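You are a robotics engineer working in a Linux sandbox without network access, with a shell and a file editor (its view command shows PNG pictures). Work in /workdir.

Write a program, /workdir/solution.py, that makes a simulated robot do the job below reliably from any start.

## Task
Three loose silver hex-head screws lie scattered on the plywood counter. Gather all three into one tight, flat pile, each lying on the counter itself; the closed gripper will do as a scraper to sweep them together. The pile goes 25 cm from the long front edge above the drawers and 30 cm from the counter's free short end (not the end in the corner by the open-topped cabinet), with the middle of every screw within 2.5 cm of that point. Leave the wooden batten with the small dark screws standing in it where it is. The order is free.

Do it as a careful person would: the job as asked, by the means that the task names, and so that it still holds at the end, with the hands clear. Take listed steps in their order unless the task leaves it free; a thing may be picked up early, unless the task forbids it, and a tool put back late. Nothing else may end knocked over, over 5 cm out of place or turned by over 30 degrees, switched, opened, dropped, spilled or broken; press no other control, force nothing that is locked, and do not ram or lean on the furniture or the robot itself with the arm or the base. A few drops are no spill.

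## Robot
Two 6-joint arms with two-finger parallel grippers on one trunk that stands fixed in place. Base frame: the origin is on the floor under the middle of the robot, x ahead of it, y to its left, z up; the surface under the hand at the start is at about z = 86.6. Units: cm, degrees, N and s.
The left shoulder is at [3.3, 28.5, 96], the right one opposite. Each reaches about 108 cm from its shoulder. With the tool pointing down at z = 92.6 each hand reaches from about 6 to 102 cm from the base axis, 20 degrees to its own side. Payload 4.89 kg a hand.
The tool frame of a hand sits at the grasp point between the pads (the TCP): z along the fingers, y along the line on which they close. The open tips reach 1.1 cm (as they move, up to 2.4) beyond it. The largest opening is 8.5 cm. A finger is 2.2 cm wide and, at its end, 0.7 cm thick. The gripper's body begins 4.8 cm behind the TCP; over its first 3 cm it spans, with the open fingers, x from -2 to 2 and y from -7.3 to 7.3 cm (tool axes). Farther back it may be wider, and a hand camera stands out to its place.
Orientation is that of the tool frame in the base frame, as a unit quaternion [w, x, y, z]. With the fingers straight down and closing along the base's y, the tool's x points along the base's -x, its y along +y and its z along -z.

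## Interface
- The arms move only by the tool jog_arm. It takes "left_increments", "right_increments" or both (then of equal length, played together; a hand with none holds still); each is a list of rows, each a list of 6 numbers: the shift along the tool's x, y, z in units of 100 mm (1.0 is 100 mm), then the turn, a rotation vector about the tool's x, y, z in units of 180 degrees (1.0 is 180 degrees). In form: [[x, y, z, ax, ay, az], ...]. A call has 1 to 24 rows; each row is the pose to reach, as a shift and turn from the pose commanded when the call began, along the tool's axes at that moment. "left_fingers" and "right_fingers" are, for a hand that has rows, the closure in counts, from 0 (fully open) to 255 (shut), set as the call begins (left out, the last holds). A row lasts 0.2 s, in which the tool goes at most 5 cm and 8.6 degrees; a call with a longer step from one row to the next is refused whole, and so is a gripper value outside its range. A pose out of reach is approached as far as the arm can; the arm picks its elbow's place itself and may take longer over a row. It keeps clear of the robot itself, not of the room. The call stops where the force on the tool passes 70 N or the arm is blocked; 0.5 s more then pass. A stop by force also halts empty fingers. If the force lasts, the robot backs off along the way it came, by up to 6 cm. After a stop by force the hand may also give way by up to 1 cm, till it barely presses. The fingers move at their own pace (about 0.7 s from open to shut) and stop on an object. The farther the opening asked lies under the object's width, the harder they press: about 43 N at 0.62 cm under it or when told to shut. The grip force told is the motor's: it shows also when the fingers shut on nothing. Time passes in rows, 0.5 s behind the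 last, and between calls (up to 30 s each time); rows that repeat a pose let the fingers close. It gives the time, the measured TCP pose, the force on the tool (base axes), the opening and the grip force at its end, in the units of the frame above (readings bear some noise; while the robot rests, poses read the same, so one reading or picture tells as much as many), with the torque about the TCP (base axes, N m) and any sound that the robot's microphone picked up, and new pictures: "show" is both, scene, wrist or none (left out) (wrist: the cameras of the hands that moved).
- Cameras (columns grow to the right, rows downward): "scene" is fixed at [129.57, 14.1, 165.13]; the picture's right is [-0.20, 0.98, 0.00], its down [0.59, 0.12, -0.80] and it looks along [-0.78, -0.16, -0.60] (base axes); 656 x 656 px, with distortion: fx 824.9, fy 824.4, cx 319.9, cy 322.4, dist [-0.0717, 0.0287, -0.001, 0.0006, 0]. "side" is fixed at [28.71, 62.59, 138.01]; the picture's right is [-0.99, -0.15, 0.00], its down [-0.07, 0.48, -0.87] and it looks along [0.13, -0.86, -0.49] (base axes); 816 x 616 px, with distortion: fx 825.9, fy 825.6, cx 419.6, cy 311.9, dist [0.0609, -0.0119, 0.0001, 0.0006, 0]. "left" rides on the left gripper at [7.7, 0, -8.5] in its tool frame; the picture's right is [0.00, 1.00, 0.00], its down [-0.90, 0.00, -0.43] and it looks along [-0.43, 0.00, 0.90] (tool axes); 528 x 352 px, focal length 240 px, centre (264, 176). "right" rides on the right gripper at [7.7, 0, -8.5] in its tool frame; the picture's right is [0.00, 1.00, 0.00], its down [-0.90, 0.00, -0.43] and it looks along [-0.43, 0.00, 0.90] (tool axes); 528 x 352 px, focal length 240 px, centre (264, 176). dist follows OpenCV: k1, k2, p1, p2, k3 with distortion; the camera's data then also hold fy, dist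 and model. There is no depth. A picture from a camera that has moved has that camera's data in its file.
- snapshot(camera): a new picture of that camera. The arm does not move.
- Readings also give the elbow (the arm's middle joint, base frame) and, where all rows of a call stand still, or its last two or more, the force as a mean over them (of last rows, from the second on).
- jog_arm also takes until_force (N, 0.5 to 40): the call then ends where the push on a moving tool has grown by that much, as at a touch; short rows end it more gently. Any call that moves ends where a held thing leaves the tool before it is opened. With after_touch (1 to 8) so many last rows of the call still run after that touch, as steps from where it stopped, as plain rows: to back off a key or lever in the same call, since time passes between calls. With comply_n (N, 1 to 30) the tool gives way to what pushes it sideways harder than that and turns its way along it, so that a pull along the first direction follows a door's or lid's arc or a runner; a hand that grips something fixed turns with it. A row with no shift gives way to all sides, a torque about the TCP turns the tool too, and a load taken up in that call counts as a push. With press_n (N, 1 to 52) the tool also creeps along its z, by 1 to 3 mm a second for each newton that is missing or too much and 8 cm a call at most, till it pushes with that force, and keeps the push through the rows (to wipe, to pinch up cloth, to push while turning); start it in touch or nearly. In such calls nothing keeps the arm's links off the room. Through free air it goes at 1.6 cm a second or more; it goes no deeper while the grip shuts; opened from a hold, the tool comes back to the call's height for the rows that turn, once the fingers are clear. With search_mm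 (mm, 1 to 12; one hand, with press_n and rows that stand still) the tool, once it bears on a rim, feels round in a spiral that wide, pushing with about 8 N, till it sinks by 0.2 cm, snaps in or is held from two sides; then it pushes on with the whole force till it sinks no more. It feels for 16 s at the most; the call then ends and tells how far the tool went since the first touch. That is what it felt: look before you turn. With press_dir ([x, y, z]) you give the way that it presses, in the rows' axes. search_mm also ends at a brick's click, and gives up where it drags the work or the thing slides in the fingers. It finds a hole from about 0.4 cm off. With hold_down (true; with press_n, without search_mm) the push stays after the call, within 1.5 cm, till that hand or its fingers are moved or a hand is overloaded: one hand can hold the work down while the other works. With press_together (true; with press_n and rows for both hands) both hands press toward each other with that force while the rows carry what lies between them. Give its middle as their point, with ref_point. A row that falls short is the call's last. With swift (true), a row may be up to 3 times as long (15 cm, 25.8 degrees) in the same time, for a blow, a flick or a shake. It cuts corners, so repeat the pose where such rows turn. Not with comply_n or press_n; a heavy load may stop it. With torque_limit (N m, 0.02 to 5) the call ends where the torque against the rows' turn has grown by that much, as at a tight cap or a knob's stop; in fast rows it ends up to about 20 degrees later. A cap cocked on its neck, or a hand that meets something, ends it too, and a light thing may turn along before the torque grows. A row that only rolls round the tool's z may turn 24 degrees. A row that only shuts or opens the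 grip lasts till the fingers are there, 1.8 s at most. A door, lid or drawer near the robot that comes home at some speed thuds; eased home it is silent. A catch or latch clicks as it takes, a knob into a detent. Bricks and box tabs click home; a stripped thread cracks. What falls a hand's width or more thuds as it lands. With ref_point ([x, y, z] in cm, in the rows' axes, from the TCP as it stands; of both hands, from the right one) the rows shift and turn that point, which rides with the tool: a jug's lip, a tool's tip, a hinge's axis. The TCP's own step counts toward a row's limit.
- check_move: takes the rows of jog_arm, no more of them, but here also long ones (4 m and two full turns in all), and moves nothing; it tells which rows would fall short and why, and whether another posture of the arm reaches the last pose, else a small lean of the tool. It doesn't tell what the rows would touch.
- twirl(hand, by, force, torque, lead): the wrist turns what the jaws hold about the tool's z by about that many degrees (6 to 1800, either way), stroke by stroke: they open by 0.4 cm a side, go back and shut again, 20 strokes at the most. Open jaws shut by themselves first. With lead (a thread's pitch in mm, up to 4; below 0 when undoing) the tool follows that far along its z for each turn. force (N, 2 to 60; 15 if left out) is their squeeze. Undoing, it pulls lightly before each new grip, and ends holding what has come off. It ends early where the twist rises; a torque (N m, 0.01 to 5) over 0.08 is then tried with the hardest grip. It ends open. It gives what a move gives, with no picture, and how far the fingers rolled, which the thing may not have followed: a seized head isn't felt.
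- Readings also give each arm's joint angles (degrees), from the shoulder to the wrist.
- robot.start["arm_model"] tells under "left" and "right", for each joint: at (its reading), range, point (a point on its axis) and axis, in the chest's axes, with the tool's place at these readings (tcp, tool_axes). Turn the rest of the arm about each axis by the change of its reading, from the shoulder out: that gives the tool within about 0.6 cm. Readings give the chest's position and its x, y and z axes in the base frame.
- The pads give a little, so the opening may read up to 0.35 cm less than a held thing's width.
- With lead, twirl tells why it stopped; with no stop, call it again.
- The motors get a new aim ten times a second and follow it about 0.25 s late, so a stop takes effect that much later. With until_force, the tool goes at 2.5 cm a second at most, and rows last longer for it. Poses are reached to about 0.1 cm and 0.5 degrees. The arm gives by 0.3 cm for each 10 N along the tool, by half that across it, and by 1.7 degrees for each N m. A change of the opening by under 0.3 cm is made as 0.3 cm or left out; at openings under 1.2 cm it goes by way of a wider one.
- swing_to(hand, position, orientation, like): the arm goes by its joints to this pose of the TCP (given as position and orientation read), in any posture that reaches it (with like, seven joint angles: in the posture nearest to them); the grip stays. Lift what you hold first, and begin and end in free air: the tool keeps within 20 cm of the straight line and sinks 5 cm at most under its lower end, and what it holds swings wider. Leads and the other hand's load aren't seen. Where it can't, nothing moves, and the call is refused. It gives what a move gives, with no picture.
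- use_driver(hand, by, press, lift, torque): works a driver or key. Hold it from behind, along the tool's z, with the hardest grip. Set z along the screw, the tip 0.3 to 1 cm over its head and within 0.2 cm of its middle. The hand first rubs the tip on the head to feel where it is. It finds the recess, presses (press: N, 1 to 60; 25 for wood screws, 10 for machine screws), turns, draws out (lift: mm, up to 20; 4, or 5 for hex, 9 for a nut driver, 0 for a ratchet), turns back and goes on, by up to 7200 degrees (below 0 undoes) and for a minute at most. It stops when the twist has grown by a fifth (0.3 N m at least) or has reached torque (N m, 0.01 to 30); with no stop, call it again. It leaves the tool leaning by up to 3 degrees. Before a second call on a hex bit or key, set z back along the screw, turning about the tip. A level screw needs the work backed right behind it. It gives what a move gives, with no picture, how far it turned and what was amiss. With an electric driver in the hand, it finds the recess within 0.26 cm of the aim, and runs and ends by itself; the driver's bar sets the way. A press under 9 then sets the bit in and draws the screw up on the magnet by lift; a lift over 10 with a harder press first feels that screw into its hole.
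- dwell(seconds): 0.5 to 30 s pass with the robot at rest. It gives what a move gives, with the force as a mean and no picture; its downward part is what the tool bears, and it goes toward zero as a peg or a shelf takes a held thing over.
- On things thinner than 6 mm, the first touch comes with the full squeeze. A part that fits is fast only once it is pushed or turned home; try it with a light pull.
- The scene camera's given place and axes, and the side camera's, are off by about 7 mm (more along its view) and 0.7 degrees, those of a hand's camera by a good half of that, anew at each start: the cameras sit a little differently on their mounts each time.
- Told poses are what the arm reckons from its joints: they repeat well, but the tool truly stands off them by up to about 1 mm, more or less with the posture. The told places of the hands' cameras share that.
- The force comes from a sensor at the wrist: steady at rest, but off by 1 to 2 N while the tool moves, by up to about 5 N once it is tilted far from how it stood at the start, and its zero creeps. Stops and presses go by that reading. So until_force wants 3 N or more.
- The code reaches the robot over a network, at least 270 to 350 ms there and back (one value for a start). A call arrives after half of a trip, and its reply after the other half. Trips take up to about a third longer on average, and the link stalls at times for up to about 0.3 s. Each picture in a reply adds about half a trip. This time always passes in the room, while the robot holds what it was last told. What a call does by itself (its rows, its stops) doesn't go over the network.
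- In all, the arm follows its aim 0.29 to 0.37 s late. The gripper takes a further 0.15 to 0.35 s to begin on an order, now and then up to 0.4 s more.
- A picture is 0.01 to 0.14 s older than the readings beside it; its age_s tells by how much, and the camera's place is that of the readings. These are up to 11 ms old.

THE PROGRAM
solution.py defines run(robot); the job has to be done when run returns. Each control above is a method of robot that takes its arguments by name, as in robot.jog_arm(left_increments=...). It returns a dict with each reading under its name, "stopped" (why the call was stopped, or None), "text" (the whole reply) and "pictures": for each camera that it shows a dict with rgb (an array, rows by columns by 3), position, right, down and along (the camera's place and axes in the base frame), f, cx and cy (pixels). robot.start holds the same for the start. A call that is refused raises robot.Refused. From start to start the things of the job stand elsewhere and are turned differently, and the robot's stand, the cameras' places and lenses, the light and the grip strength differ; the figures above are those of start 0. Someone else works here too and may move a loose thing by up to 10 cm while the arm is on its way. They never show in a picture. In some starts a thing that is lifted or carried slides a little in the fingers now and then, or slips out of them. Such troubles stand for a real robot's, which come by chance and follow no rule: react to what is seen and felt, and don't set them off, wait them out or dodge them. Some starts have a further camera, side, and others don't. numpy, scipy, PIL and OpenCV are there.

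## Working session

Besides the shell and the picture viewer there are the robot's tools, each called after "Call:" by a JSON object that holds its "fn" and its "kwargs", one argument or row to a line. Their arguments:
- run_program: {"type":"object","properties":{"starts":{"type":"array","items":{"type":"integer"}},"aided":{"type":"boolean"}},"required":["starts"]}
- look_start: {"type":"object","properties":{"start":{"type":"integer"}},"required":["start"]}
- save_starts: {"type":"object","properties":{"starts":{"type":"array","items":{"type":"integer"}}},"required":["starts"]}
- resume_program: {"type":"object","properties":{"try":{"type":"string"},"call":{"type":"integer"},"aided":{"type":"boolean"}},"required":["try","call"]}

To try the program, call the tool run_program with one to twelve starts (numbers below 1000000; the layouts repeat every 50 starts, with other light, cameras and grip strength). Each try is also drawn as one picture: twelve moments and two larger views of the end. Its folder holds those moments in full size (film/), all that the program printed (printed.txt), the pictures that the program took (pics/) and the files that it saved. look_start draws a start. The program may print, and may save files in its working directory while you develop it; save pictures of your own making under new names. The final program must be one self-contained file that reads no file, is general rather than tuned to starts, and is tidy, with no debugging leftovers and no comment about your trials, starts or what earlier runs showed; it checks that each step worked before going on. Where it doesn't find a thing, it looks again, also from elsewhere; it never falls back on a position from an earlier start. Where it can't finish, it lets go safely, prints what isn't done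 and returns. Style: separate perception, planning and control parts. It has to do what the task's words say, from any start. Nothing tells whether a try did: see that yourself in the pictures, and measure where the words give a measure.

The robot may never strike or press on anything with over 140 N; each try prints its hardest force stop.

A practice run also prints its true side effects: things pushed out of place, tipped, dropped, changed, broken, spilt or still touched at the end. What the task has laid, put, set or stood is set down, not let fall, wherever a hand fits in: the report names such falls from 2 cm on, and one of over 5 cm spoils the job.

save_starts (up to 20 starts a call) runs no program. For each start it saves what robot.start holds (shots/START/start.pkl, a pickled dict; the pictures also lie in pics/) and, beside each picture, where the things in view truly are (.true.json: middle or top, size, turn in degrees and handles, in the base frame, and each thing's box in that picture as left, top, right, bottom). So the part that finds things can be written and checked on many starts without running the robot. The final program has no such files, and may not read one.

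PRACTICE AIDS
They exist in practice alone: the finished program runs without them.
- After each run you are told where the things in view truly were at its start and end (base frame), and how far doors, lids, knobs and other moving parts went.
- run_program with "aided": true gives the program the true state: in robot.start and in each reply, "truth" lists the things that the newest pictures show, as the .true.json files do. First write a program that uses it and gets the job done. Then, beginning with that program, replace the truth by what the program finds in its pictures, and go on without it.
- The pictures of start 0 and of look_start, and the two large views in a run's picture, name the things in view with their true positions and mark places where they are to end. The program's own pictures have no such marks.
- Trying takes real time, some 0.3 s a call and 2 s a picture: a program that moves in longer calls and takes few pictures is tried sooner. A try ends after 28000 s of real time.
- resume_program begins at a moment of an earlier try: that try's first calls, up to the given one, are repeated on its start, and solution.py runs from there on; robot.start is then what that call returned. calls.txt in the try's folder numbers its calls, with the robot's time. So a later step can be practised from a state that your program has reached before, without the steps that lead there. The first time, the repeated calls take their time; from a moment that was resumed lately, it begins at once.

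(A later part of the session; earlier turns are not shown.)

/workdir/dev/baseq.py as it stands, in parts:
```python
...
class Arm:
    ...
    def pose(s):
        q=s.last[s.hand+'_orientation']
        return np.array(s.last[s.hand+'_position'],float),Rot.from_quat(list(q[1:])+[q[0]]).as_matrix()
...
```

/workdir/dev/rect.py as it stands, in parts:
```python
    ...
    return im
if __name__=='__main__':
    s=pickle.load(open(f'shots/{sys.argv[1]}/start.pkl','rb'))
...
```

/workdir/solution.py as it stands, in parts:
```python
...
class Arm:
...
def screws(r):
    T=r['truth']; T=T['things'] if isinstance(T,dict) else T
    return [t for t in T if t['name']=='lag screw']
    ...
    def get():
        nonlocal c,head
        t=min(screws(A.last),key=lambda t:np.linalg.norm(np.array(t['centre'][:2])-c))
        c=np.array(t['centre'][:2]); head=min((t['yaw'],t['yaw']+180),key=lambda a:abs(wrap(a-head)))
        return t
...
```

```bash
cd /workdir; cat > dev/p0_head.py <<'E'
"""Sweep three loose hex-head screws into one flat pile on the counter.

The right hand does the job with its fingers shut.  Its camera finds the
counter's outline, the obstacles and the screws; the back of a finger then
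steers each screw broadside along gentle arcs to its place in the pile, with a
fresh look after every stroke.

Lengths are in cm and angles in radians.  Places on the counter are complex
numbers x + iy in the robot's base frame.
"""
import itertools
from dataclasses import dataclass

import cv2
import numpy as np
from scipy import ndimage
from scipy.optimize import least_squares, linear_sum_assignment
from scipy.spatial.transform import Rotation

# The job.
SCREW_COUNT = 3
FROM_FRONT = 25.0
FROM_END = 30.0
ALLOWED = 2.5
ROUGH_LEVEL = 86.6

# The screws.
HALF_LENGTH = 3.0
HEAD_RADIUS = 0.78
HEAD_LENGTH = 0.6
SHANK_RADIUS = 0.47
AXIS_HEIGHT = 0.65
BALANCE = 0.35          # from a screw's middle toward its head, to where it balances

# The shut fingers.
TIP_REACH = 2.4         # from the TCP down to the finger tips
FINGER_BACK = 1.05      # from the TCP to the back of a finger
FINGER_RADIUS = 1.5


def unit(angle):
    return np.exp(1j * angle)


def wrap(angle, period=2 * np.pi):
    return (angle + period / 2) % period - period / 2


@dataclass
class Screw:
    middle: complex
    angle: float        # the direction from its tip to its head

    def distance(self, points):
        """How far the points are from the screw's axis."""
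        local = (points - self.middle) * unit(-self.angle)
        return np.abs(local - np.clip(local.real, 0.4 - HALF_LENGTH, HALF_LENGTH - 0.4))


class Stuck(Exception):
    """The job cannot go on; the message says what is not done."""


E
cat > dev/p2_plan.py <<'E'
# --------------------------------------------------------------------------
# Planning
# --------------------------------------------------------------------------
# Pushed broadside, a screw moves like a small car: straight on or along an
# arc, never sideways.  It turns when the finger bears off its balance point.

SPACING = 1.45                  # between neighbours in the pile
TURN_RADII = (7.0, 10.0, 16.0)
TURN_LEVER = 7.5                # finger offset for each unit of curvature
LEAD_IN = 3.0                   # straight run into the pile
RUN_UP = 1.0                    # gap behind the screw where the finger comes down
CONTACT = FINGER_BACK + SHANK_RADIUS
STROKE_STEP = 0.5
LONGEST_STROKE = 11.0
WIDEST_TURN = np.radians(80)
EXTRA_STROKE_COST = 9.0


@dataclass
class Paths:
    """Paths of a screw's middle, one a row, made of pieces of constant curvature."""
    start: np.ndarray
    heading: np.ndarray
    lengths: np.ndarray
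    bends: np.ndarray

    def __getitem__(self, rows):
        return Paths(self.start[rows], self.heading[rows], self.lengths[rows], self.bends[rows])

    @property
    def total(self):
        return self.lengths.sum(1)

    @property
    def effort(self):
        return self.total + 15 * (self.lengths * self.bends ** 2).sum(1)

    def at(self, along):
        """Places and headings at these distances (paths by samples) along the paths."""
        begins = np.cumsum(self.lengths, 1) - self.lengths
        done = np.clip(along[:, :, None] - begins[:, None], 0, self.lengths[:, None])
        turns = done * self.bends[:, None]
        mean = self.heading[:, None, None] + np.cumsum(turns, 2) - turns / 2
        chords = done * np.sinc(turns / (2 * np.pi)) * unit(mean)
        return self.start[:, None] + chords.sum(2), self.heading[:, None] + turns.sum(2)


@dataclass
class Route:
    cost: float
    path: Paths         # what is to be pushed next
    arrives: bool       # whether that path ends in the slot


@dataclass
class Stroke:
    """The finger's way over the counter, and where it should leave the screw."""
    places: np.ndarray
    headings: np.ndarray
    outcome: Screw


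def combinations(*choices):
    return [grid.ravel() for grid in np.meshgrid(*choices, indexing="ij")]


def join(start, heading, end, end_heading, radius, first, second, lead):
    """Arc, straight, arc and lead-in between poses; first and second are the arcs' senses."""
    between = (end + (1j * second * radius - lead) * unit(end_heading)
               - start - 1j * first * radius * unit(heading))
    across = (second - first) * radius
    square = np.abs(between) ** 2 - across ** 2
    straight = np.sqrt(np.maximum(square, 0))
    course = np.angle(between) - np.arctan2(across, straight)
    turn_in = first * (course - heading) % (2 * np.pi)
    turn_out = second * (end_heading - course) % (2 * np.pi)
    lengths = np.stack([radius * turn_in, straight, radius * turn_out, lead], 1)
    bends = np.stack([first / radius, 0 * radius, second / radius, 0 * radius], 1)
    return Paths(start, heading, lengths, bends), (square >= 0) & (turn_in + turn_out < 4.5)


def shortfall_cost(clearance, wanted):
    """A cost for each sample that grows as the clearance shrinks, and forbids a collision."""
    return np.where(clearance < 0, np.inf, np.maximum(wanted - clearance, 0) ** 2)


def crowding(paths, counter, others, pile=()):
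    """What each path costs for passing near things.  It may end against the pile."""
    along = paths.total[:, None] * np.linspace(0, 1, 32)
    middle, heading = paths.at(along)
    ahead = unit(heading)
    body = middle[..., None] + 1j * ahead[..., None] * np.linspace(-2.4, 2.4, 5)
    finger = middle - CONTACT * ahead
    finger[:, 0] -= RUN_UP * ahead[:, 0]

    def leaving(clearance):
        return clearance - np.minimum(clearance[:, :1] - 0.3, 0)

    cost = shortfall_cost(leaving(counter.room(body).min(2) - HEAD_RADIUS - 0.4), 2.0)
    cost += shortfall_cost(counter.finger_room(finger) - FINGER_RADIUS - 0.4, 2.5)
    cost += shortfall_cost(counter.hand_room(finger, ahead), 2.0)
    docking = along > paths.total[:, None] - LEAD_IN
    for other, piled in [(o, False) for o in others] + [(o, True) for o in pile]:
        passing = shortfall_cost(leaving(other.distance(body).min(2) - 2 * HEAD_RADIUS), 1.5)
        cost += np.where(docking & piled, 0, passing)
        cost += shortfall_cost(other.distance(finger) - FINGER_RADIUS - HEAD_RADIUS, 0.6)
    return cost.mean(1) * (paths.total + 2)


def cheapest(paths, costs, counter, others, pile):
    """Cost and row of the best path, crowding included."""
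    order = np.argsort(costs)
    best = (np.inf, None)
    for begin in range(0, min(len(order), 1500), 50):
        rows = order[begin:begin + 50]
        if costs[rows[0]] >= best[0]:
            break
        totals = costs[rows] + crowding(paths[rows], counter, others, pile)
        if totals.min() < best[0]:
            best = (totals.min(), rows[totals.argmin()])
    return best


def direct_route(screw, slot, arrivals, counter, others, pile):
    """The best way into the slot with the finger staying on one side of the screw."""
    side, arrival, aside, askew, lead, radius, first, second = combinations(
        (-1, 1), arrivals, np.linspace(-0.75, 0.75, 7), np.radians([-10, -5, 0, 5, 10]),
        (0.0, LEAD_IN / 2, LEAD_IN), TURN_RADII, (-1, 1), (-1, 1))
    paths, valid = join(np.full(len(side), screw.middle), screw.angle + side * np.pi / 2,
                        slot + 1j * aside * unit(arrival), arrival + askew,
                        radius, first, second, lead)
    costs = paths.effort + (aside / 0.3) ** 2 + (askew / 0.07) ** 2 + 1.2 * (LEAD_IN - lead)
    cost, row = cheapest(paths, np.where(valid, costs, np.inf), counter, others, pile)
    return Route(cost, None if row is None else paths[[row]], True)


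def shunting_route(screw, slot, arrivals, counter, others, pile):
    """The best way into the slot that begins with a stroke to turn the screw or make room."""
    side, bend, length = combinations(
        (-1, 1), np.linspace(-1, 1, 5) / TURN_RADII[0], (2.5, 4.5, 6.5, 8.5, 11.0, 14.0))
    shunts = Paths(np.full(len(side), screw.middle), screw.angle + side * np.pi / 2,
                   length[:, None], bend[:, None])
    shunt_costs = EXTRA_STROKE_COST + shunts.effort + crowding(shunts, counter, [*others, *pile])
    ends, headings = shunts.at(length[:, None])
    shunt, reverse, arrival, radius, first, second = combinations(
        np.arange(len(side)), (0, np.pi), arrivals, TURN_RADII, (-1, 1), (-1, 1))
    paths, valid = join(ends[shunt, 0], headings[shunt, 0] + reverse, slot, arrival,
                        radius, first, second, np.full(len(shunt), LEAD_IN))
    costs = np.where(valid, shunt_costs[shunt] + paths.effort, np.inf)
    cost, row = cheapest(paths, costs, counter, others, pile)
    return Route(cost, None if row is None else shunts[[shunt[row]]], False)


def best_route(*problem):
    return min(direct_route(*problem), shunting_route(*problem), key=lambda route: route.cost)


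def broadside_stroke(screw, route):
    """The next stroke of a route; a long one stops short of the slot for another look."""
    path = route.path
    length = path.total[0]
    if route.arrives and length > LEAD_IN + 3.5:
        length -= LEAD_IN + 1.5
    length /= np.ceil(length / min(LONGEST_STROKE, WIDEST_TURN * TURN_RADII[0] + 1))
    along = np.linspace(0, length, int(np.ceil(length / STROKE_STEP)) + 1)
    middle, heading = (values[0] for values in path.at(along[None]))
    bend = ndimage.uniform_filter1d(np.gradient(heading, along), 3, mode="nearest")
    head_side = np.sign(np.sin(screw.angle - heading[0]))
    toward_head = np.minimum(BALANCE - head_side * TURN_LEVER * bend, 1.3)
    finger = middle + (1j * head_side * toward_head - CONTACT) * unit(heading)
    return Stroke(np.r_[finger[0] - RUN_UP * unit(heading[0]), finger], np.r_[heading[0], heading],
                  Screw(middle[-1], screw.angle + heading[-1] - heading[0]))


def straight_stroke(screw, heading, length, counter, others):
    """A straight push on the screw's side or end, begun where the finger has room."""
    ahead = unit(heading)
    lengthwise = abs(np.cos(heading - screw.angle)) > 0.7
    if lengthwise:
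        touch = screw.middle - (HALF_LENGTH + FINGER_BACK) * ahead
    else:
        touch = screw.middle + BALANCE * unit(screw.angle) - CONTACT * ahead
    for run_up in np.arange(RUN_UP, 7.0, 0.5):
        begin = touch - run_up * ahead
        if all(other.distance(begin) > FINGER_RADIUS + HEAD_RADIUS for other in others):
            break
    else:
        return None
    count = int(np.ceil((run_up + length) / STROKE_STEP)) + 1
    places = np.linspace(begin, touch + length * ahead, count)
    outcome = Screw(screw.middle + length * ahead, screw.angle)
    ends = outcome.middle + np.array([-2.4, 2.4]) * unit(screw.angle)
    if (counter.finger_room(places).min() < FINGER_RADIUS
            or counter.hand_room(places, ahead).min() < 0
            or counter.room(ends).min() < HEAD_RADIUS + 0.4):
        return None
    return Stroke(places, np.full(count, heading), outcome)


class Planner:
    """Builds the pile: one screw on the goal, then one against either side of it."""

    def __init__(self, counter):
        self.counter = counter
        self.layout = None

    def reconsider(self):
        self.layout = None

    def next_stroke(self, screws):
        """The screw to push and its stroke, or None when the pile is complete."""
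        goal = self.counter.goal
        core = min(range(len(screws)), key=lambda k: abs(screws[k].middle - goal))
        rest = [k for k in range(len(screws)) if k != core]
        normal = screws[core].angle + np.pi / 2
        off = (screws[core].middle - goal) * unit(-normal)
        flanked = any(abs(screws[k].middle - goal) < 3.0 for k in rest)
        if abs(off.real) > (1.2 if flanked else 0.4) or abs(off.imag) > 0.9:
            return self._place_core(screws, core, normal, flanked)

        options = []
        for sides in itertools.permutations(rest):
            jobs = [self._job(screws, k, goal - SPACING * unit(arrival), [arrival], [core])
                    for k, arrival in zip(sides, (normal, normal + np.pi))]
            jobs = [job for job in jobs if job is not None]
            if not jobs:
                return None
            options.append((sum(min(job[0], 500) for job in jobs), min(jobs, key=lambda job: job[0])))
        return self._feasible(screws, min(options, key=lambda option: option[0])[1])

    def _place_core(self, screws, nearest, normal, flanked):
        goal = self.counter.goal
        if flanked or abs(screws[nearest].middle - goal) < 2.0:
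            self.layout = (nearest, normal)
        elif self.layout is None:
            self.layout = self._choose_layout(screws)
        core, normal = self.layout
        return self._feasible(screws, self._job(screws, core, goal, [normal, normal + np.pi], []))

    def _choose_layout(self, screws):
        """The screw to begin with and the pile's direction that make for the least pushing."""
        goal, options = self.counter.goal, []
        for normal in np.radians(np.arange(0, 180, 15)):
            pile = [Screw(goal, normal + np.pi / 2)]
            arrivals = [normal, normal + np.pi]
            flank = [[best_route(screw, goal - SPACING * unit(arrival), [arrival],
                                 self.counter, [], pile).cost for arrival in arrivals]
                     for screw in screws]
            for core, screw in enumerate(screws):
                a, b = (k for k in range(len(screws)) if k != core)
                cost = best_route(screw, goal, arrivals, self.counter, [screws[a], screws[b]], []).cost
                flanks = np.minimum([[flank[a][0], flank[b][1]], [flank[a][1], flank[b][0]]], 200)
                options.append((min(cost, 500) + flanks.sum(1).min(), core, normal))
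        return min(options)[1:]

    def _job(self, screws, index, slot, arrivals, pile):
        """Cost, screw and next stroke toward the slot, or None if the screw is in it."""
        screw = screws[index]
        neighbours = [other for k, other in enumerate(screws) if k != index]
        normal = arrivals[0] + wrap(screw.angle + np.pi / 2 - arrivals[0], np.pi)
        way = (slot - screw.middle) * unit(-normal)
        parallel = abs(normal - arrivals[0]) < np.radians(25)
        if parallel and (-0.9 if pile else -1.6) < way.real < 1.6 and abs(way.imag) < 3.5:
            if abs(way.imag) > 0.9:
                heading, length = normal + np.sign(way.imag) * np.pi / 2, abs(way.imag)
            elif way.real > 0.25 or (not pile and way.real < -0.25):
                heading, length = normal + np.pi * (way.real < 0), abs(way.real)
            else:
                return None
            stroke = straight_stroke(screw, heading, length, self.counter, neighbours)
            if stroke is not None:
                return length, index, stroke
        route = best_route(screw, slot, arrivals, self.counter,
                           [other for k, other in enumerate(screws) if k != index and k not in pile],
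                           [screws[k] for k in pile])
        return route.cost, index, None if route.path is None else broadside_stroke(screw, route)

    def _feasible(self, screws, job):
        """The job's stroke or, if it has none, a push that gets a hemmed-in screw into the open."""
        _, index, stroke = job
        if stroke is not None:
            return index, stroke
        self.reconsider()
        screw = screws[index]
        others = [other for k, other in enumerate(screws) if k != index]
        strokes = [straight_stroke(screw, screw.angle + turn * np.pi / 2, 4.0, self.counter, others)
                   for turn in range(4)]
        strokes = [stroke for stroke in strokes if stroke is not None]
        if not strokes:
            raise Stuck("a screw lies where the fingers cannot get behind it")

        def openness(stroke):
            place = stroke.outcome.middle
            return min(self.counter.room(place), *(other.distance(place) + 2 for other in others))
        return index, max(strokes, key=openness)


E
cat > dev/p3_ctrl.py <<'E'
# --------------------------------------------------------------------------
# Control
# --------------------------------------------------------------------------

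HOVER = 9.0                     # the tips' height over the counter between strokes
SKIM = 0.05                     # and during them
YAW_RANGE = np.radians([-112, 168])
POINTING_DOWN = Rotation.from_euler("y", np.pi)
MAX_ROWS = 24


class Hand:
    """Moves one hand through poses (x, y, z, yaw, tilt), with yaw 0 and tilt 0 as at the start."""

    def __init__(self, robot, side):
        self.robot, self.side = robot, side
        self.reading = robot.start
        self.pose = np.zeros(5)
        self._note_pose()

    @property
    def position(self):
        return np.array(self.reading[self.side + "_position"], float)

    @property
    def rotation(self):
        w, x, y, z = self.reading[self.side + "_orientation"]
        return Rotation.from_quat([x, y, z, w])

    def _note_pose(self):
        yaw, tilt, _ = (self.rotation * POINTING_DOWN.inv()).as_euler("ZYX")
        self.pose = np.r_[self.position, self.pose[3] + wrap(yaw - self.pose[3]), tilt]

    def follow(self, poses, picture=False, fingers=None, **options):
        """Play the poses, one a row.  Returns False if the hand stopped or fell short."""
        poses = list(poses)
        while poses:
            chunk, poses = np.array(poses[:MAX_ROWS]), poses[MAX_ROWS:]
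            back = self.rotation.inv()
            turns = back * Rotation.from_euler("ZY", chunk[:, 3:]) * POINTING_DOWN
            rows = np.c_[back.apply(chunk[:, :3] - self.position) / 10, turns.as_rotvec() / np.pi]
            order = {self.side + "_increments": rows.tolist(), **options}
            if fingers is not None:
                order[self.side + "_fingers"] = fingers
            if picture and not poses:
                order["show"] = "wrist"
            self.reading = self.robot.jog_arm(**order)
            self._note_pose()
            miss = self.pose - chunk[-1]
            if self.reading["stopped"] or np.linalg.norm(miss[:3]) > 0.8 or np.abs(miss[3:]).max() > 0.025:
                return False
        return True

    def line(self, end, begin=None, step=4.0):
        """Rows that lead straight to a pose."""
        begin = self.pose if begin is None else begin
        change = np.asarray(end, float) - begin
        count = max(np.linalg.norm(change[:3]) / step, np.linalg.norm(change[3:]) / np.radians(7), 1)
        return list(np.linspace(begin, end, int(np.ceil(count)) + 1)[1:])

    def move(self, pose, **options):
        return self.follow(self.line(pose), **options)

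    def photograph(self, pose):
        """Go to the pose, come to rest and take a picture."""
        rows = self.line(pose)
        self.follow(rows + rows[-1:] * 2, picture=True)
        pictures = self.reading.get("pictures") or {}
        if self.side not in pictures:
            pictures = self.robot.snapshot(camera=self.side)["pictures"]
        return pictures[self.side]


class Scraper(Hand):
    """The hand that works on the counter with its fingers shut."""

    def __init__(self, robot, side):
        super().__init__(robot, side)
        self.level = ROUGH_LEVEL

    def over(self, place, height, yaw):
        """The pose with the tips at that height over a place on the counter."""
        return np.array([place.real, place.imag, self.level + TIP_REACH + height, yaw, 0.0])

    @property
    def height(self):
        return self.pose[2] - TIP_REACH - self.level

    def shut(self):
        for _ in range(2):
            self.follow([self.pose] * 6, fingers=255)
            if self.reading[self.side + "_width"] < 0.3:
                return
        raise Stuck("the gripper does not shut")

    def rise(self, height=HOVER):
        if self.height < height - 0.5:
            self.move(self.pose + [0, 0, height - self.height, 0, 0])

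    def touch_down(self, depth):
        """Lower the tips, at most to that depth under the counter's level, till they touch."""
        near, deepest = (self.pose + [0, 0, height - self.height, 0, 0] for height in (depth + 0.2, -depth))
        rows = self.line(near, step=1.2) + self.line(deepest, near, step=0.1)
        self.follow(rows, until_force=4)
        return bool(self.reading["stopped"])

    def feel_level(self, place):
        """Measure the counter's height at a free place."""
        self.move(self.over(place, HOVER, self.pose[3]))
        touched = self.touch_down(2.0)
        if touched and abs(self.height) < 2.5:
            self.level += self.height
        else:
            touched = False
        self.rise()
        return touched

    def yaws_for(self, stroke, counter):
        """The wrist's yaw along a stroke: either finger's back can lead."""
        options = [stroke.headings + np.pi / 2 + half * np.pi for half in range(-6, 6)]

        def cost(yaws):
            beyond = max(YAW_RANGE[0] - yaws.min(), yaws.max() - YAW_RANGE[1], 0)
            cramped = max(-counter.camera_room(stroke.places, yaws).min(), 0)
            return 100 * beyond + 10 * cramped + abs(yaws[0] - self.pose[3])
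        return min(options, key=cost)

    def sweep(self, stroke, counter):
        """Come down behind the screw, push it and lift off.  Returns whether all of it went through."""
        yaws = self.yaws_for(stroke, counter)
        if not self.move(self.over(stroke.places[0], HOVER, yaws[0])):
            return False
        touched = self.touch_down(0.5)
        if touched and self.height > 0.35:
            self.rise()
            return False
        height = self.height + SKIM if touched else 0.15
        way = [self.over(place, height, yaw) for place, yaw in zip(stroke.places, yaws)]
        rows = self.line(way[0]) + self.line(way[1], way[0], step=STROKE_STEP + 0.01) + way[2:]
        finished = self.follow(rows, until_force=15)
        back = -0.5 * unit(stroke.headings[0] + self.pose[3] - yaws[0])
        clear = self.pose + [back.real, back.imag, 0.1, 0, 0]
        lifted = clear + [0, 0, HOVER - self.height, 0, 0]
        self.follow(self.line(clear, step=0.3) + self.line(lifted, clear, step=2.5))
        return finished


E
cat > dev/truthcounter.py <<'E'
class TruthCounter:
    def __init__(s,goal,cleat,yaw):
        s.goal=goal; s.cleat=cleat; s.yaw=yaw
    def batten(s,p):
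        l=(np.asarray(p)-s.cleat)*unit(-s.yaw); a=np.abs(l.real)-22.5; b=np.abs(l.imag)-4.45
        return np.hypot(np.maximum(a,0),np.maximum(b,0))
    def room(s,p):
        p=np.asarray(p); return np.minimum(s.finger_room(p),p.real-(s.goal.real-21))
    def finger_room(s,p):
        p=np.asarray(p); return np.minimum(np.minimum(s.batten(p),p.imag-(s.goal.imag-20)),s.goal.real+36-p.real)
    def hand_room(s,p,ahead): return s.goal.real+36-np.asarray(p).real-5-2.5*np.abs(np.real(ahead))
    def camera_room(s,p,yaws): return s.goal.real+36-(p-9*unit(yaws)).real-3
E
cat > dev/layouts.py <<'E'
import pickle,json,glob,os,numpy as np
def layout(n):
    th={}
    for f in glob.glob(f'/workdir/shots/{n}/pics/*.true.json'):
        for t in json.load(open(f))['things']:
            th[(t['name'],tuple(t.get('centre') or t.get('top')))]=t
    T=list(th.values()); g=None
    for t in T:
        if t['name']=='end cabinet drawer': g=complex(t['centre'][0]+3.3,t['centre'][1]-8)
        if t['name']=='hammer': g=complex(t['centre'][0]-43,t['centre'][1]-25)
    if g is None: g={2:46-10j,28:46-5j}[n]
    c=[t for t in T if t['name']=='cabinet cleat'][0]
    return np.round(g,1),complex(*c['centre'][:2]),[complex(*t['centre'][:2]) for t in T if t['name']=='lag screw']
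E
cat > dev/simplan.py <<'E'
import sys,time
src=''.join(open(f'/workdir/dev/{f}.py').read() for f in('p0_head','p2_plan','truthcounter','layouts'))
exec(src)
def simulate(n,rng,perturb=False,verbose=False,draw=None):
    g,c,S=layout(n); C=TruthCounter(g,c,np.radians(93)); screws=[Screw(s,np.radians(290)) for s in S]
    if perturb:
        for k in rng.permutation(3)[:1]:
            for _ in range(200):
                s=Screw(S[k]+rng.uniform(3,10)*unit(rng.uniform(0,7)),np.radians(290)+(rng.uniform(-3.2,3.2) if rng.random()<.5 else 0))
                body=s.middle+np.linspace(-3,3,7)*unit(s.angle)
                if C.room(body).min()>1.8 and all(o.distance(body).min()>2 for j,o in enumerate(screws) if j!=k): screws[k]=s; break
    P=Planner(C); L=0; t0=time.time(); hist=[]; init=list(screws)
    try:
      for it in range(40):
        job=P.next_stroke(screws)
        if job is None: break
        k,st=job; o=st.outcome; l=np.abs(np.diff(st.places)).sum(); L+=l
        turn=o.angle-screws[k].angle
        e=(rng.normal(0,0.08)+1j*rng.normal(0,0.05+0.03*l))*unit(st.headings[-1])
        screws[k]=Screw(o.middle+e,o.angle+np.radians(rng.normal(0,2.5))-0.05*turn); hist.append((k,st,screws[k]))
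        if verbose: print(k,np.round(screws[k].middle-g,1),round(np.degrees(screws[k].angle)),round(l,1))
    except Stuck as e: it=-1
    return it,L,max(abs(s.middle-g) for s in screws),time.time()-t0,(C,init,hist)
def draw(C,init,hist):
    im=np.full((400,400,3),255,np.uint8); f=lambda p:(int(200-(p-C.goal).imag*7),int(230-(p-C.goal).real*7))
    Y,X=np.meshgrid(np.arange(400),np.arange(400)); p=C.goal+(230-X)/7+1j*(200-Y)/7
    im[C.room(p)<=0]=180
    for k,st,s in hist:
        cv2.polylines(im,[np.array([f(p) for p in st.places])],False,[(255,0,0),(0,160,0),(0,0,255)][k])
    for s in init+[h[2] for h in hist]:
        cv2.line(im,f(s.middle-3*unit(s.angle)),f(s.middle+3*unit(s.angle)),(0,0,0),1); cv2.circle(im,f(s.middle+2.7*unit(s.angle)),2,(0,0,0),-1)
    return im
if __name__=='__main__':
    pert=int(sys.argv[1]); rng=np.random.default_rng(int(sys.argv[2])); ims=[]; out=[]
    for n in range(40):
        r=simulate(n,rng,pert); out.append('%d:(%d %.0f %.2f %.1fs)'%(n,*r[:4])); im=draw(*r[4]); cv2.putText(im,str(n),(5,20),0,.6,0); ims.append((r[0] if r[0]>=0 else 99,im))
    print(' '.join(out))
    ims=[i for _,i in sorted(ims,key=lambda a:-a[0])]; ims=ims[:8]+ims[20:24]
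    cv2.imwrite('/workdir/dev/g.png',np.vstack([np.hstack(ims[i:i+4]) for i in (0,4,8)]))
E
python3 dev/simplan.py 0 0
```

```text
0:(9 74 1.64 0.6s) 1:(10 77 1.66 0.6s) 2:(9 69 1.70 0.6s) 3:(9 73 1.68 0.6s) 4:(8 71 1.58 0.6s) 5:(9 69 1.65 0.5s) 6:(9 78 1.53 0.5s) 7:(8 73 1.49 0.5s) 8:(8 73 1.57 0.5s) 9:(10 83 1.54 0.5s) 10:(9 72 1.57 0.5s) 11:(9 66 1.53 0.6s) 12:(9 83 1.58 0.5s) 13:(9 79 1.50 0.6s) 14:(9 76 1.45 0.5s) 15:(12 104 1.59 0.6s) 16:(10 78 1.44 0.5s) 17:(9 77 1.54 0.6s) 18:(11 94 1.55 0.6s) 19:(10 86 1.48 0.6s) 20:(9 78 1.54 0.5s) 21:(8 70 1.61 0.5s) 22:(12 103 1.74 0.6s) 23:(8 71 1.50 0.5s) 24:(9 73 1.40 0.6s) 25:(11 97 1.72 0.5s) 26:(9 71 1.72 0.5s) 27:(13 109 1.67 0.6s) 28:(8 64 1.71 0.5s) 29:(8 68 1.55 0.6s) 30:(10 82 1.48 0.5s) 31:(8 77 1.73 0.5s) 32:(10 88 1.48 0.6s) 33:(9 77 1.54 0.5s) 34:(8 73 1.54 0.5s) 35:(9 71 1.48 0.6s) 36:(8 60 1.54 0.6s) 37:(9 78 1.62 0.5s) 38:(8 70 1.66 0.6s) 39:(9 75 1.53 0.5s)
```

View /workdir/dev/g.png

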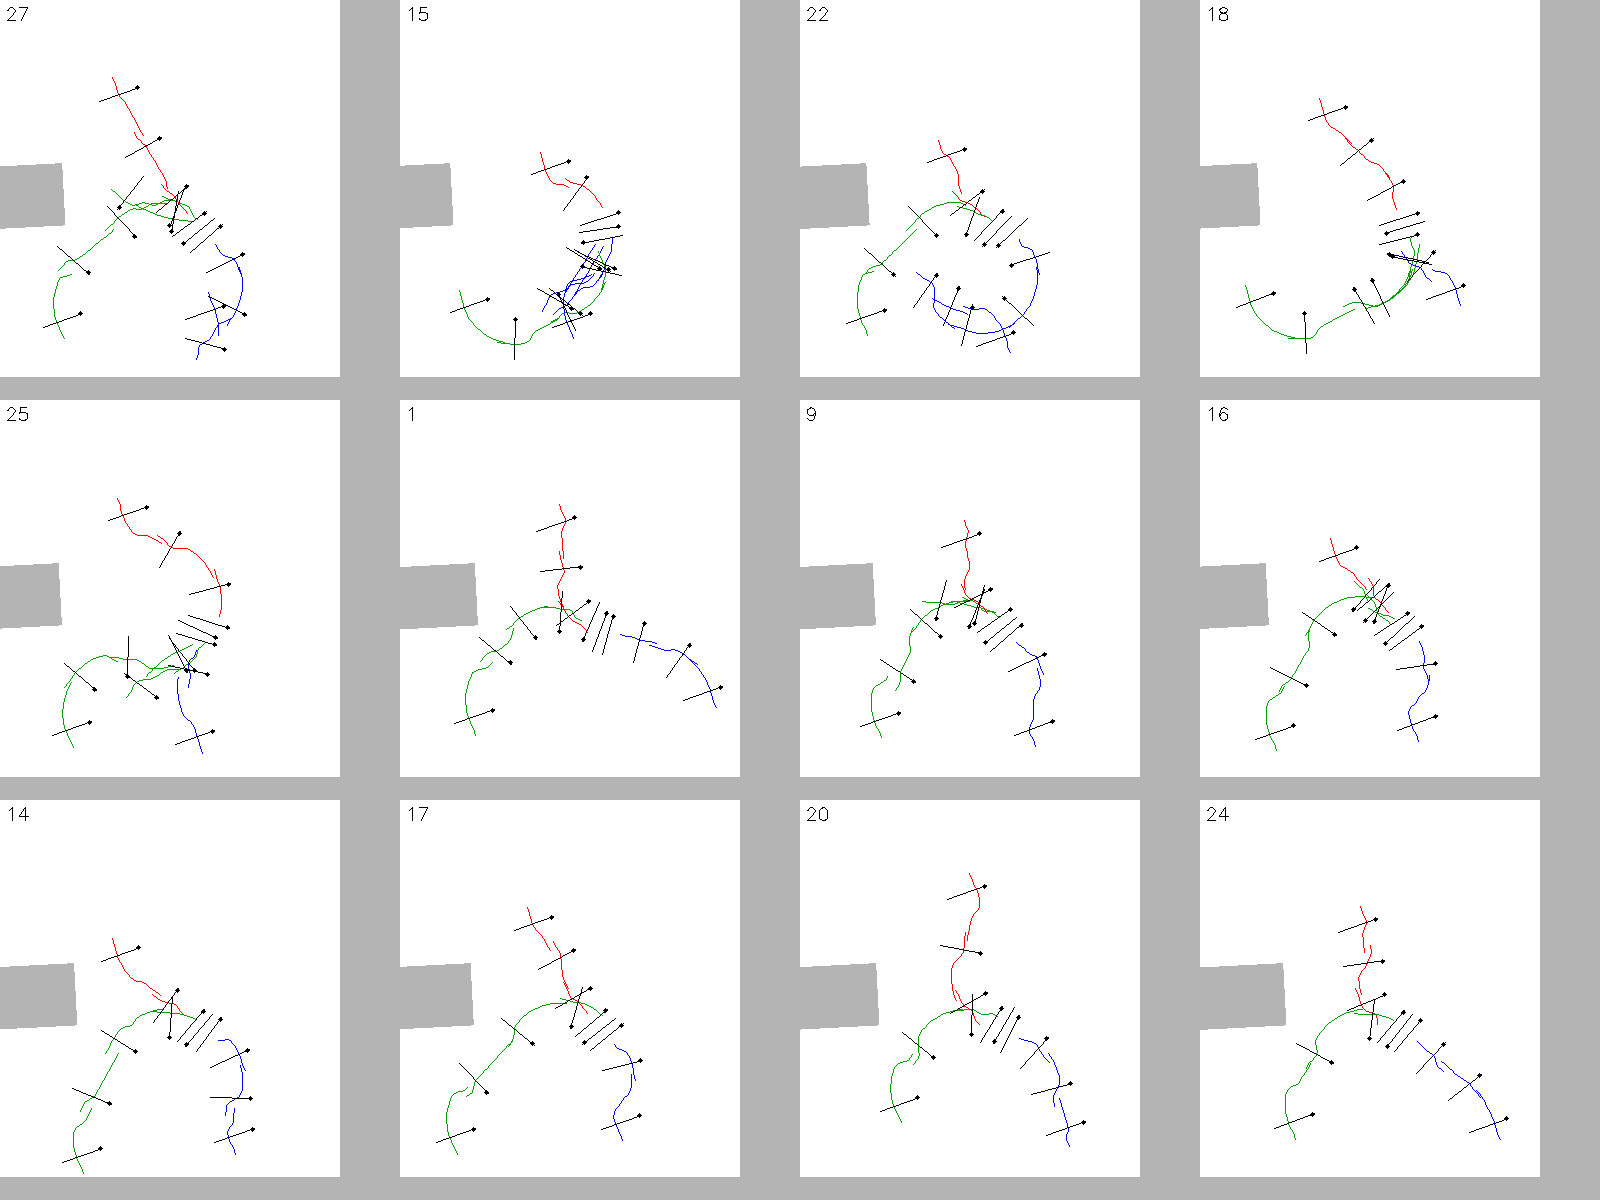

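```bash
cd /workdir; sed -i 's/+ 1.2 \* (LEAD_IN - lead)/+ (2.0 if pile else 1.0) * (LEAD_IN - lead)/' dev/p2_plan.py
cat > dev/aided_main.py <<'E'
import pickle
def things(r):
    T=r['truth']; return T['things'] if isinstance(T,dict) else T
def run(robot):
    left=Hand(robot,'left'); hand=Scraper(robot,'right'); log=[]
    T=things(robot.start); D=np.radians
    g=GOALS[tuple(np.round(robot.start['left_position'][:2],0))]
    def photo(tag,pose):
        p=hand.photograph(np.array(pose,float)); log.append((tag,p,things(hand.reading),hand.pose.copy()))
    left.move([42,55,118,0,0]); hand.shut()
    photo('v1',[45,-10,116,0,D(25)])
    corner=g-25-30j
    photo('corner',[corner.real+2+3.4,corner.imag+2,102,0,D(25)])
    photo('v2',[55,-5,115,0,0])
    photo('v3',[56,-3,115,D(165),0])
    T=things(hand.reading)+T
    c=[t for t in T if t['name']=='cabinet cleat'][0]; C=TruthCounter(g,complex(*c['centre'][:2]),D(c['yaw']))
    screws=[Screw(complex(*t['centre'][:2]),D(290)) for t in things(hand.reading) if t['name']=='lag screw']; print(screws)
    def update():
        S=[t for t in things(hand.reading) if t['name']=='lag screw']
        a,b=linear_sum_assignment([[abs(complex(*t['centre'][:2])-s.middle) for t in S] for s in screws])
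        for i,j in zip(a,b):
            m=complex(*S[j]['centre'][:2])
            if len(S)<3 and abs(m-screws[i].middle)>4: continue
            screws[i]=Screw(m,screws[i].angle+wrap(D(S[j]['yaw'])-screws[i].angle,np.pi))
    def look(tag,place,yaw):
        photo(tag,hand.over(place+2*unit(yaw),HOVER,yaw)); update()
    P=Planner(C); k,st=P.next_stroke(screws)
    for yaw in (165,75,-15): look('cal',screws[k].middle,D(yaw))
    print('level',hand.feel_level(g),hand.level)
    last=None
    for it in range(25):
        job=P.next_stroke(screws)
        if job is None: break
        k,st=job
        if k!=last:
            look('new',screws[k].middle,hand.yaws_for(st,C)[0]); last=k; continue
        ok=hand.sweep(st,C); before=list(screws); screws[k]=st.outcome
        look('after',st.outcome.middle,hand.pose[3])
        e=(screws[k].middle-st.outcome.middle)*unit(-st.headings[-1])
        print(k,ok,'t %.0f len %.1f turn %.0f err n %.2f lat %.2f ang %.0f'%(hand.reading['time'],np.abs(np.diff(st.places)).sum(),np.degrees(st.outcome.angle-before[k].angle),e.real,e.imag,np.degrees(screws[k].angle-st.outcome.angle)),[(complex(np.round(s.middle-g,1)),round(np.degrees(s.angle))) for s in screws])
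    for yaw in (0,90): look('final',g,D(yaw))
    hand.rise(20); photo('end',hand.pose)
    print('FINAL',[round(abs(s.middle-g),2) for s in screws])
    pickle.dump(log,open('log.pkl','wb'))
E
cat > dev/build_aided.py <<'E'
exec(open('/workdir/dev/layouts.py').read())
G={}
for n in range(40):
    s=pickle.load(open(f'/workdir/shots/{n}/start.pkl','rb')); k=tuple(float(v) for v in np.round(s['left_position'][:2],0))
    if k in G and G[k]!=layout(n)[0]: print('clash',n)
    else: G[k]=complex(layout(n)[0])
src=''.join(open(f'/workdir/dev/{f}.py').read() for f in('p0_head','p2_plan','p3_ctrl','truthcounter','aided_main'))
open('/workdir/solution.py','w').write(src+f'\nGOALS={G!r}\n')
E
python3 dev/build_aided.py
```

```text
clash 13
clash 17
clash 19
clash 21
clash 29
clash 33
clash 35
clash 38
```

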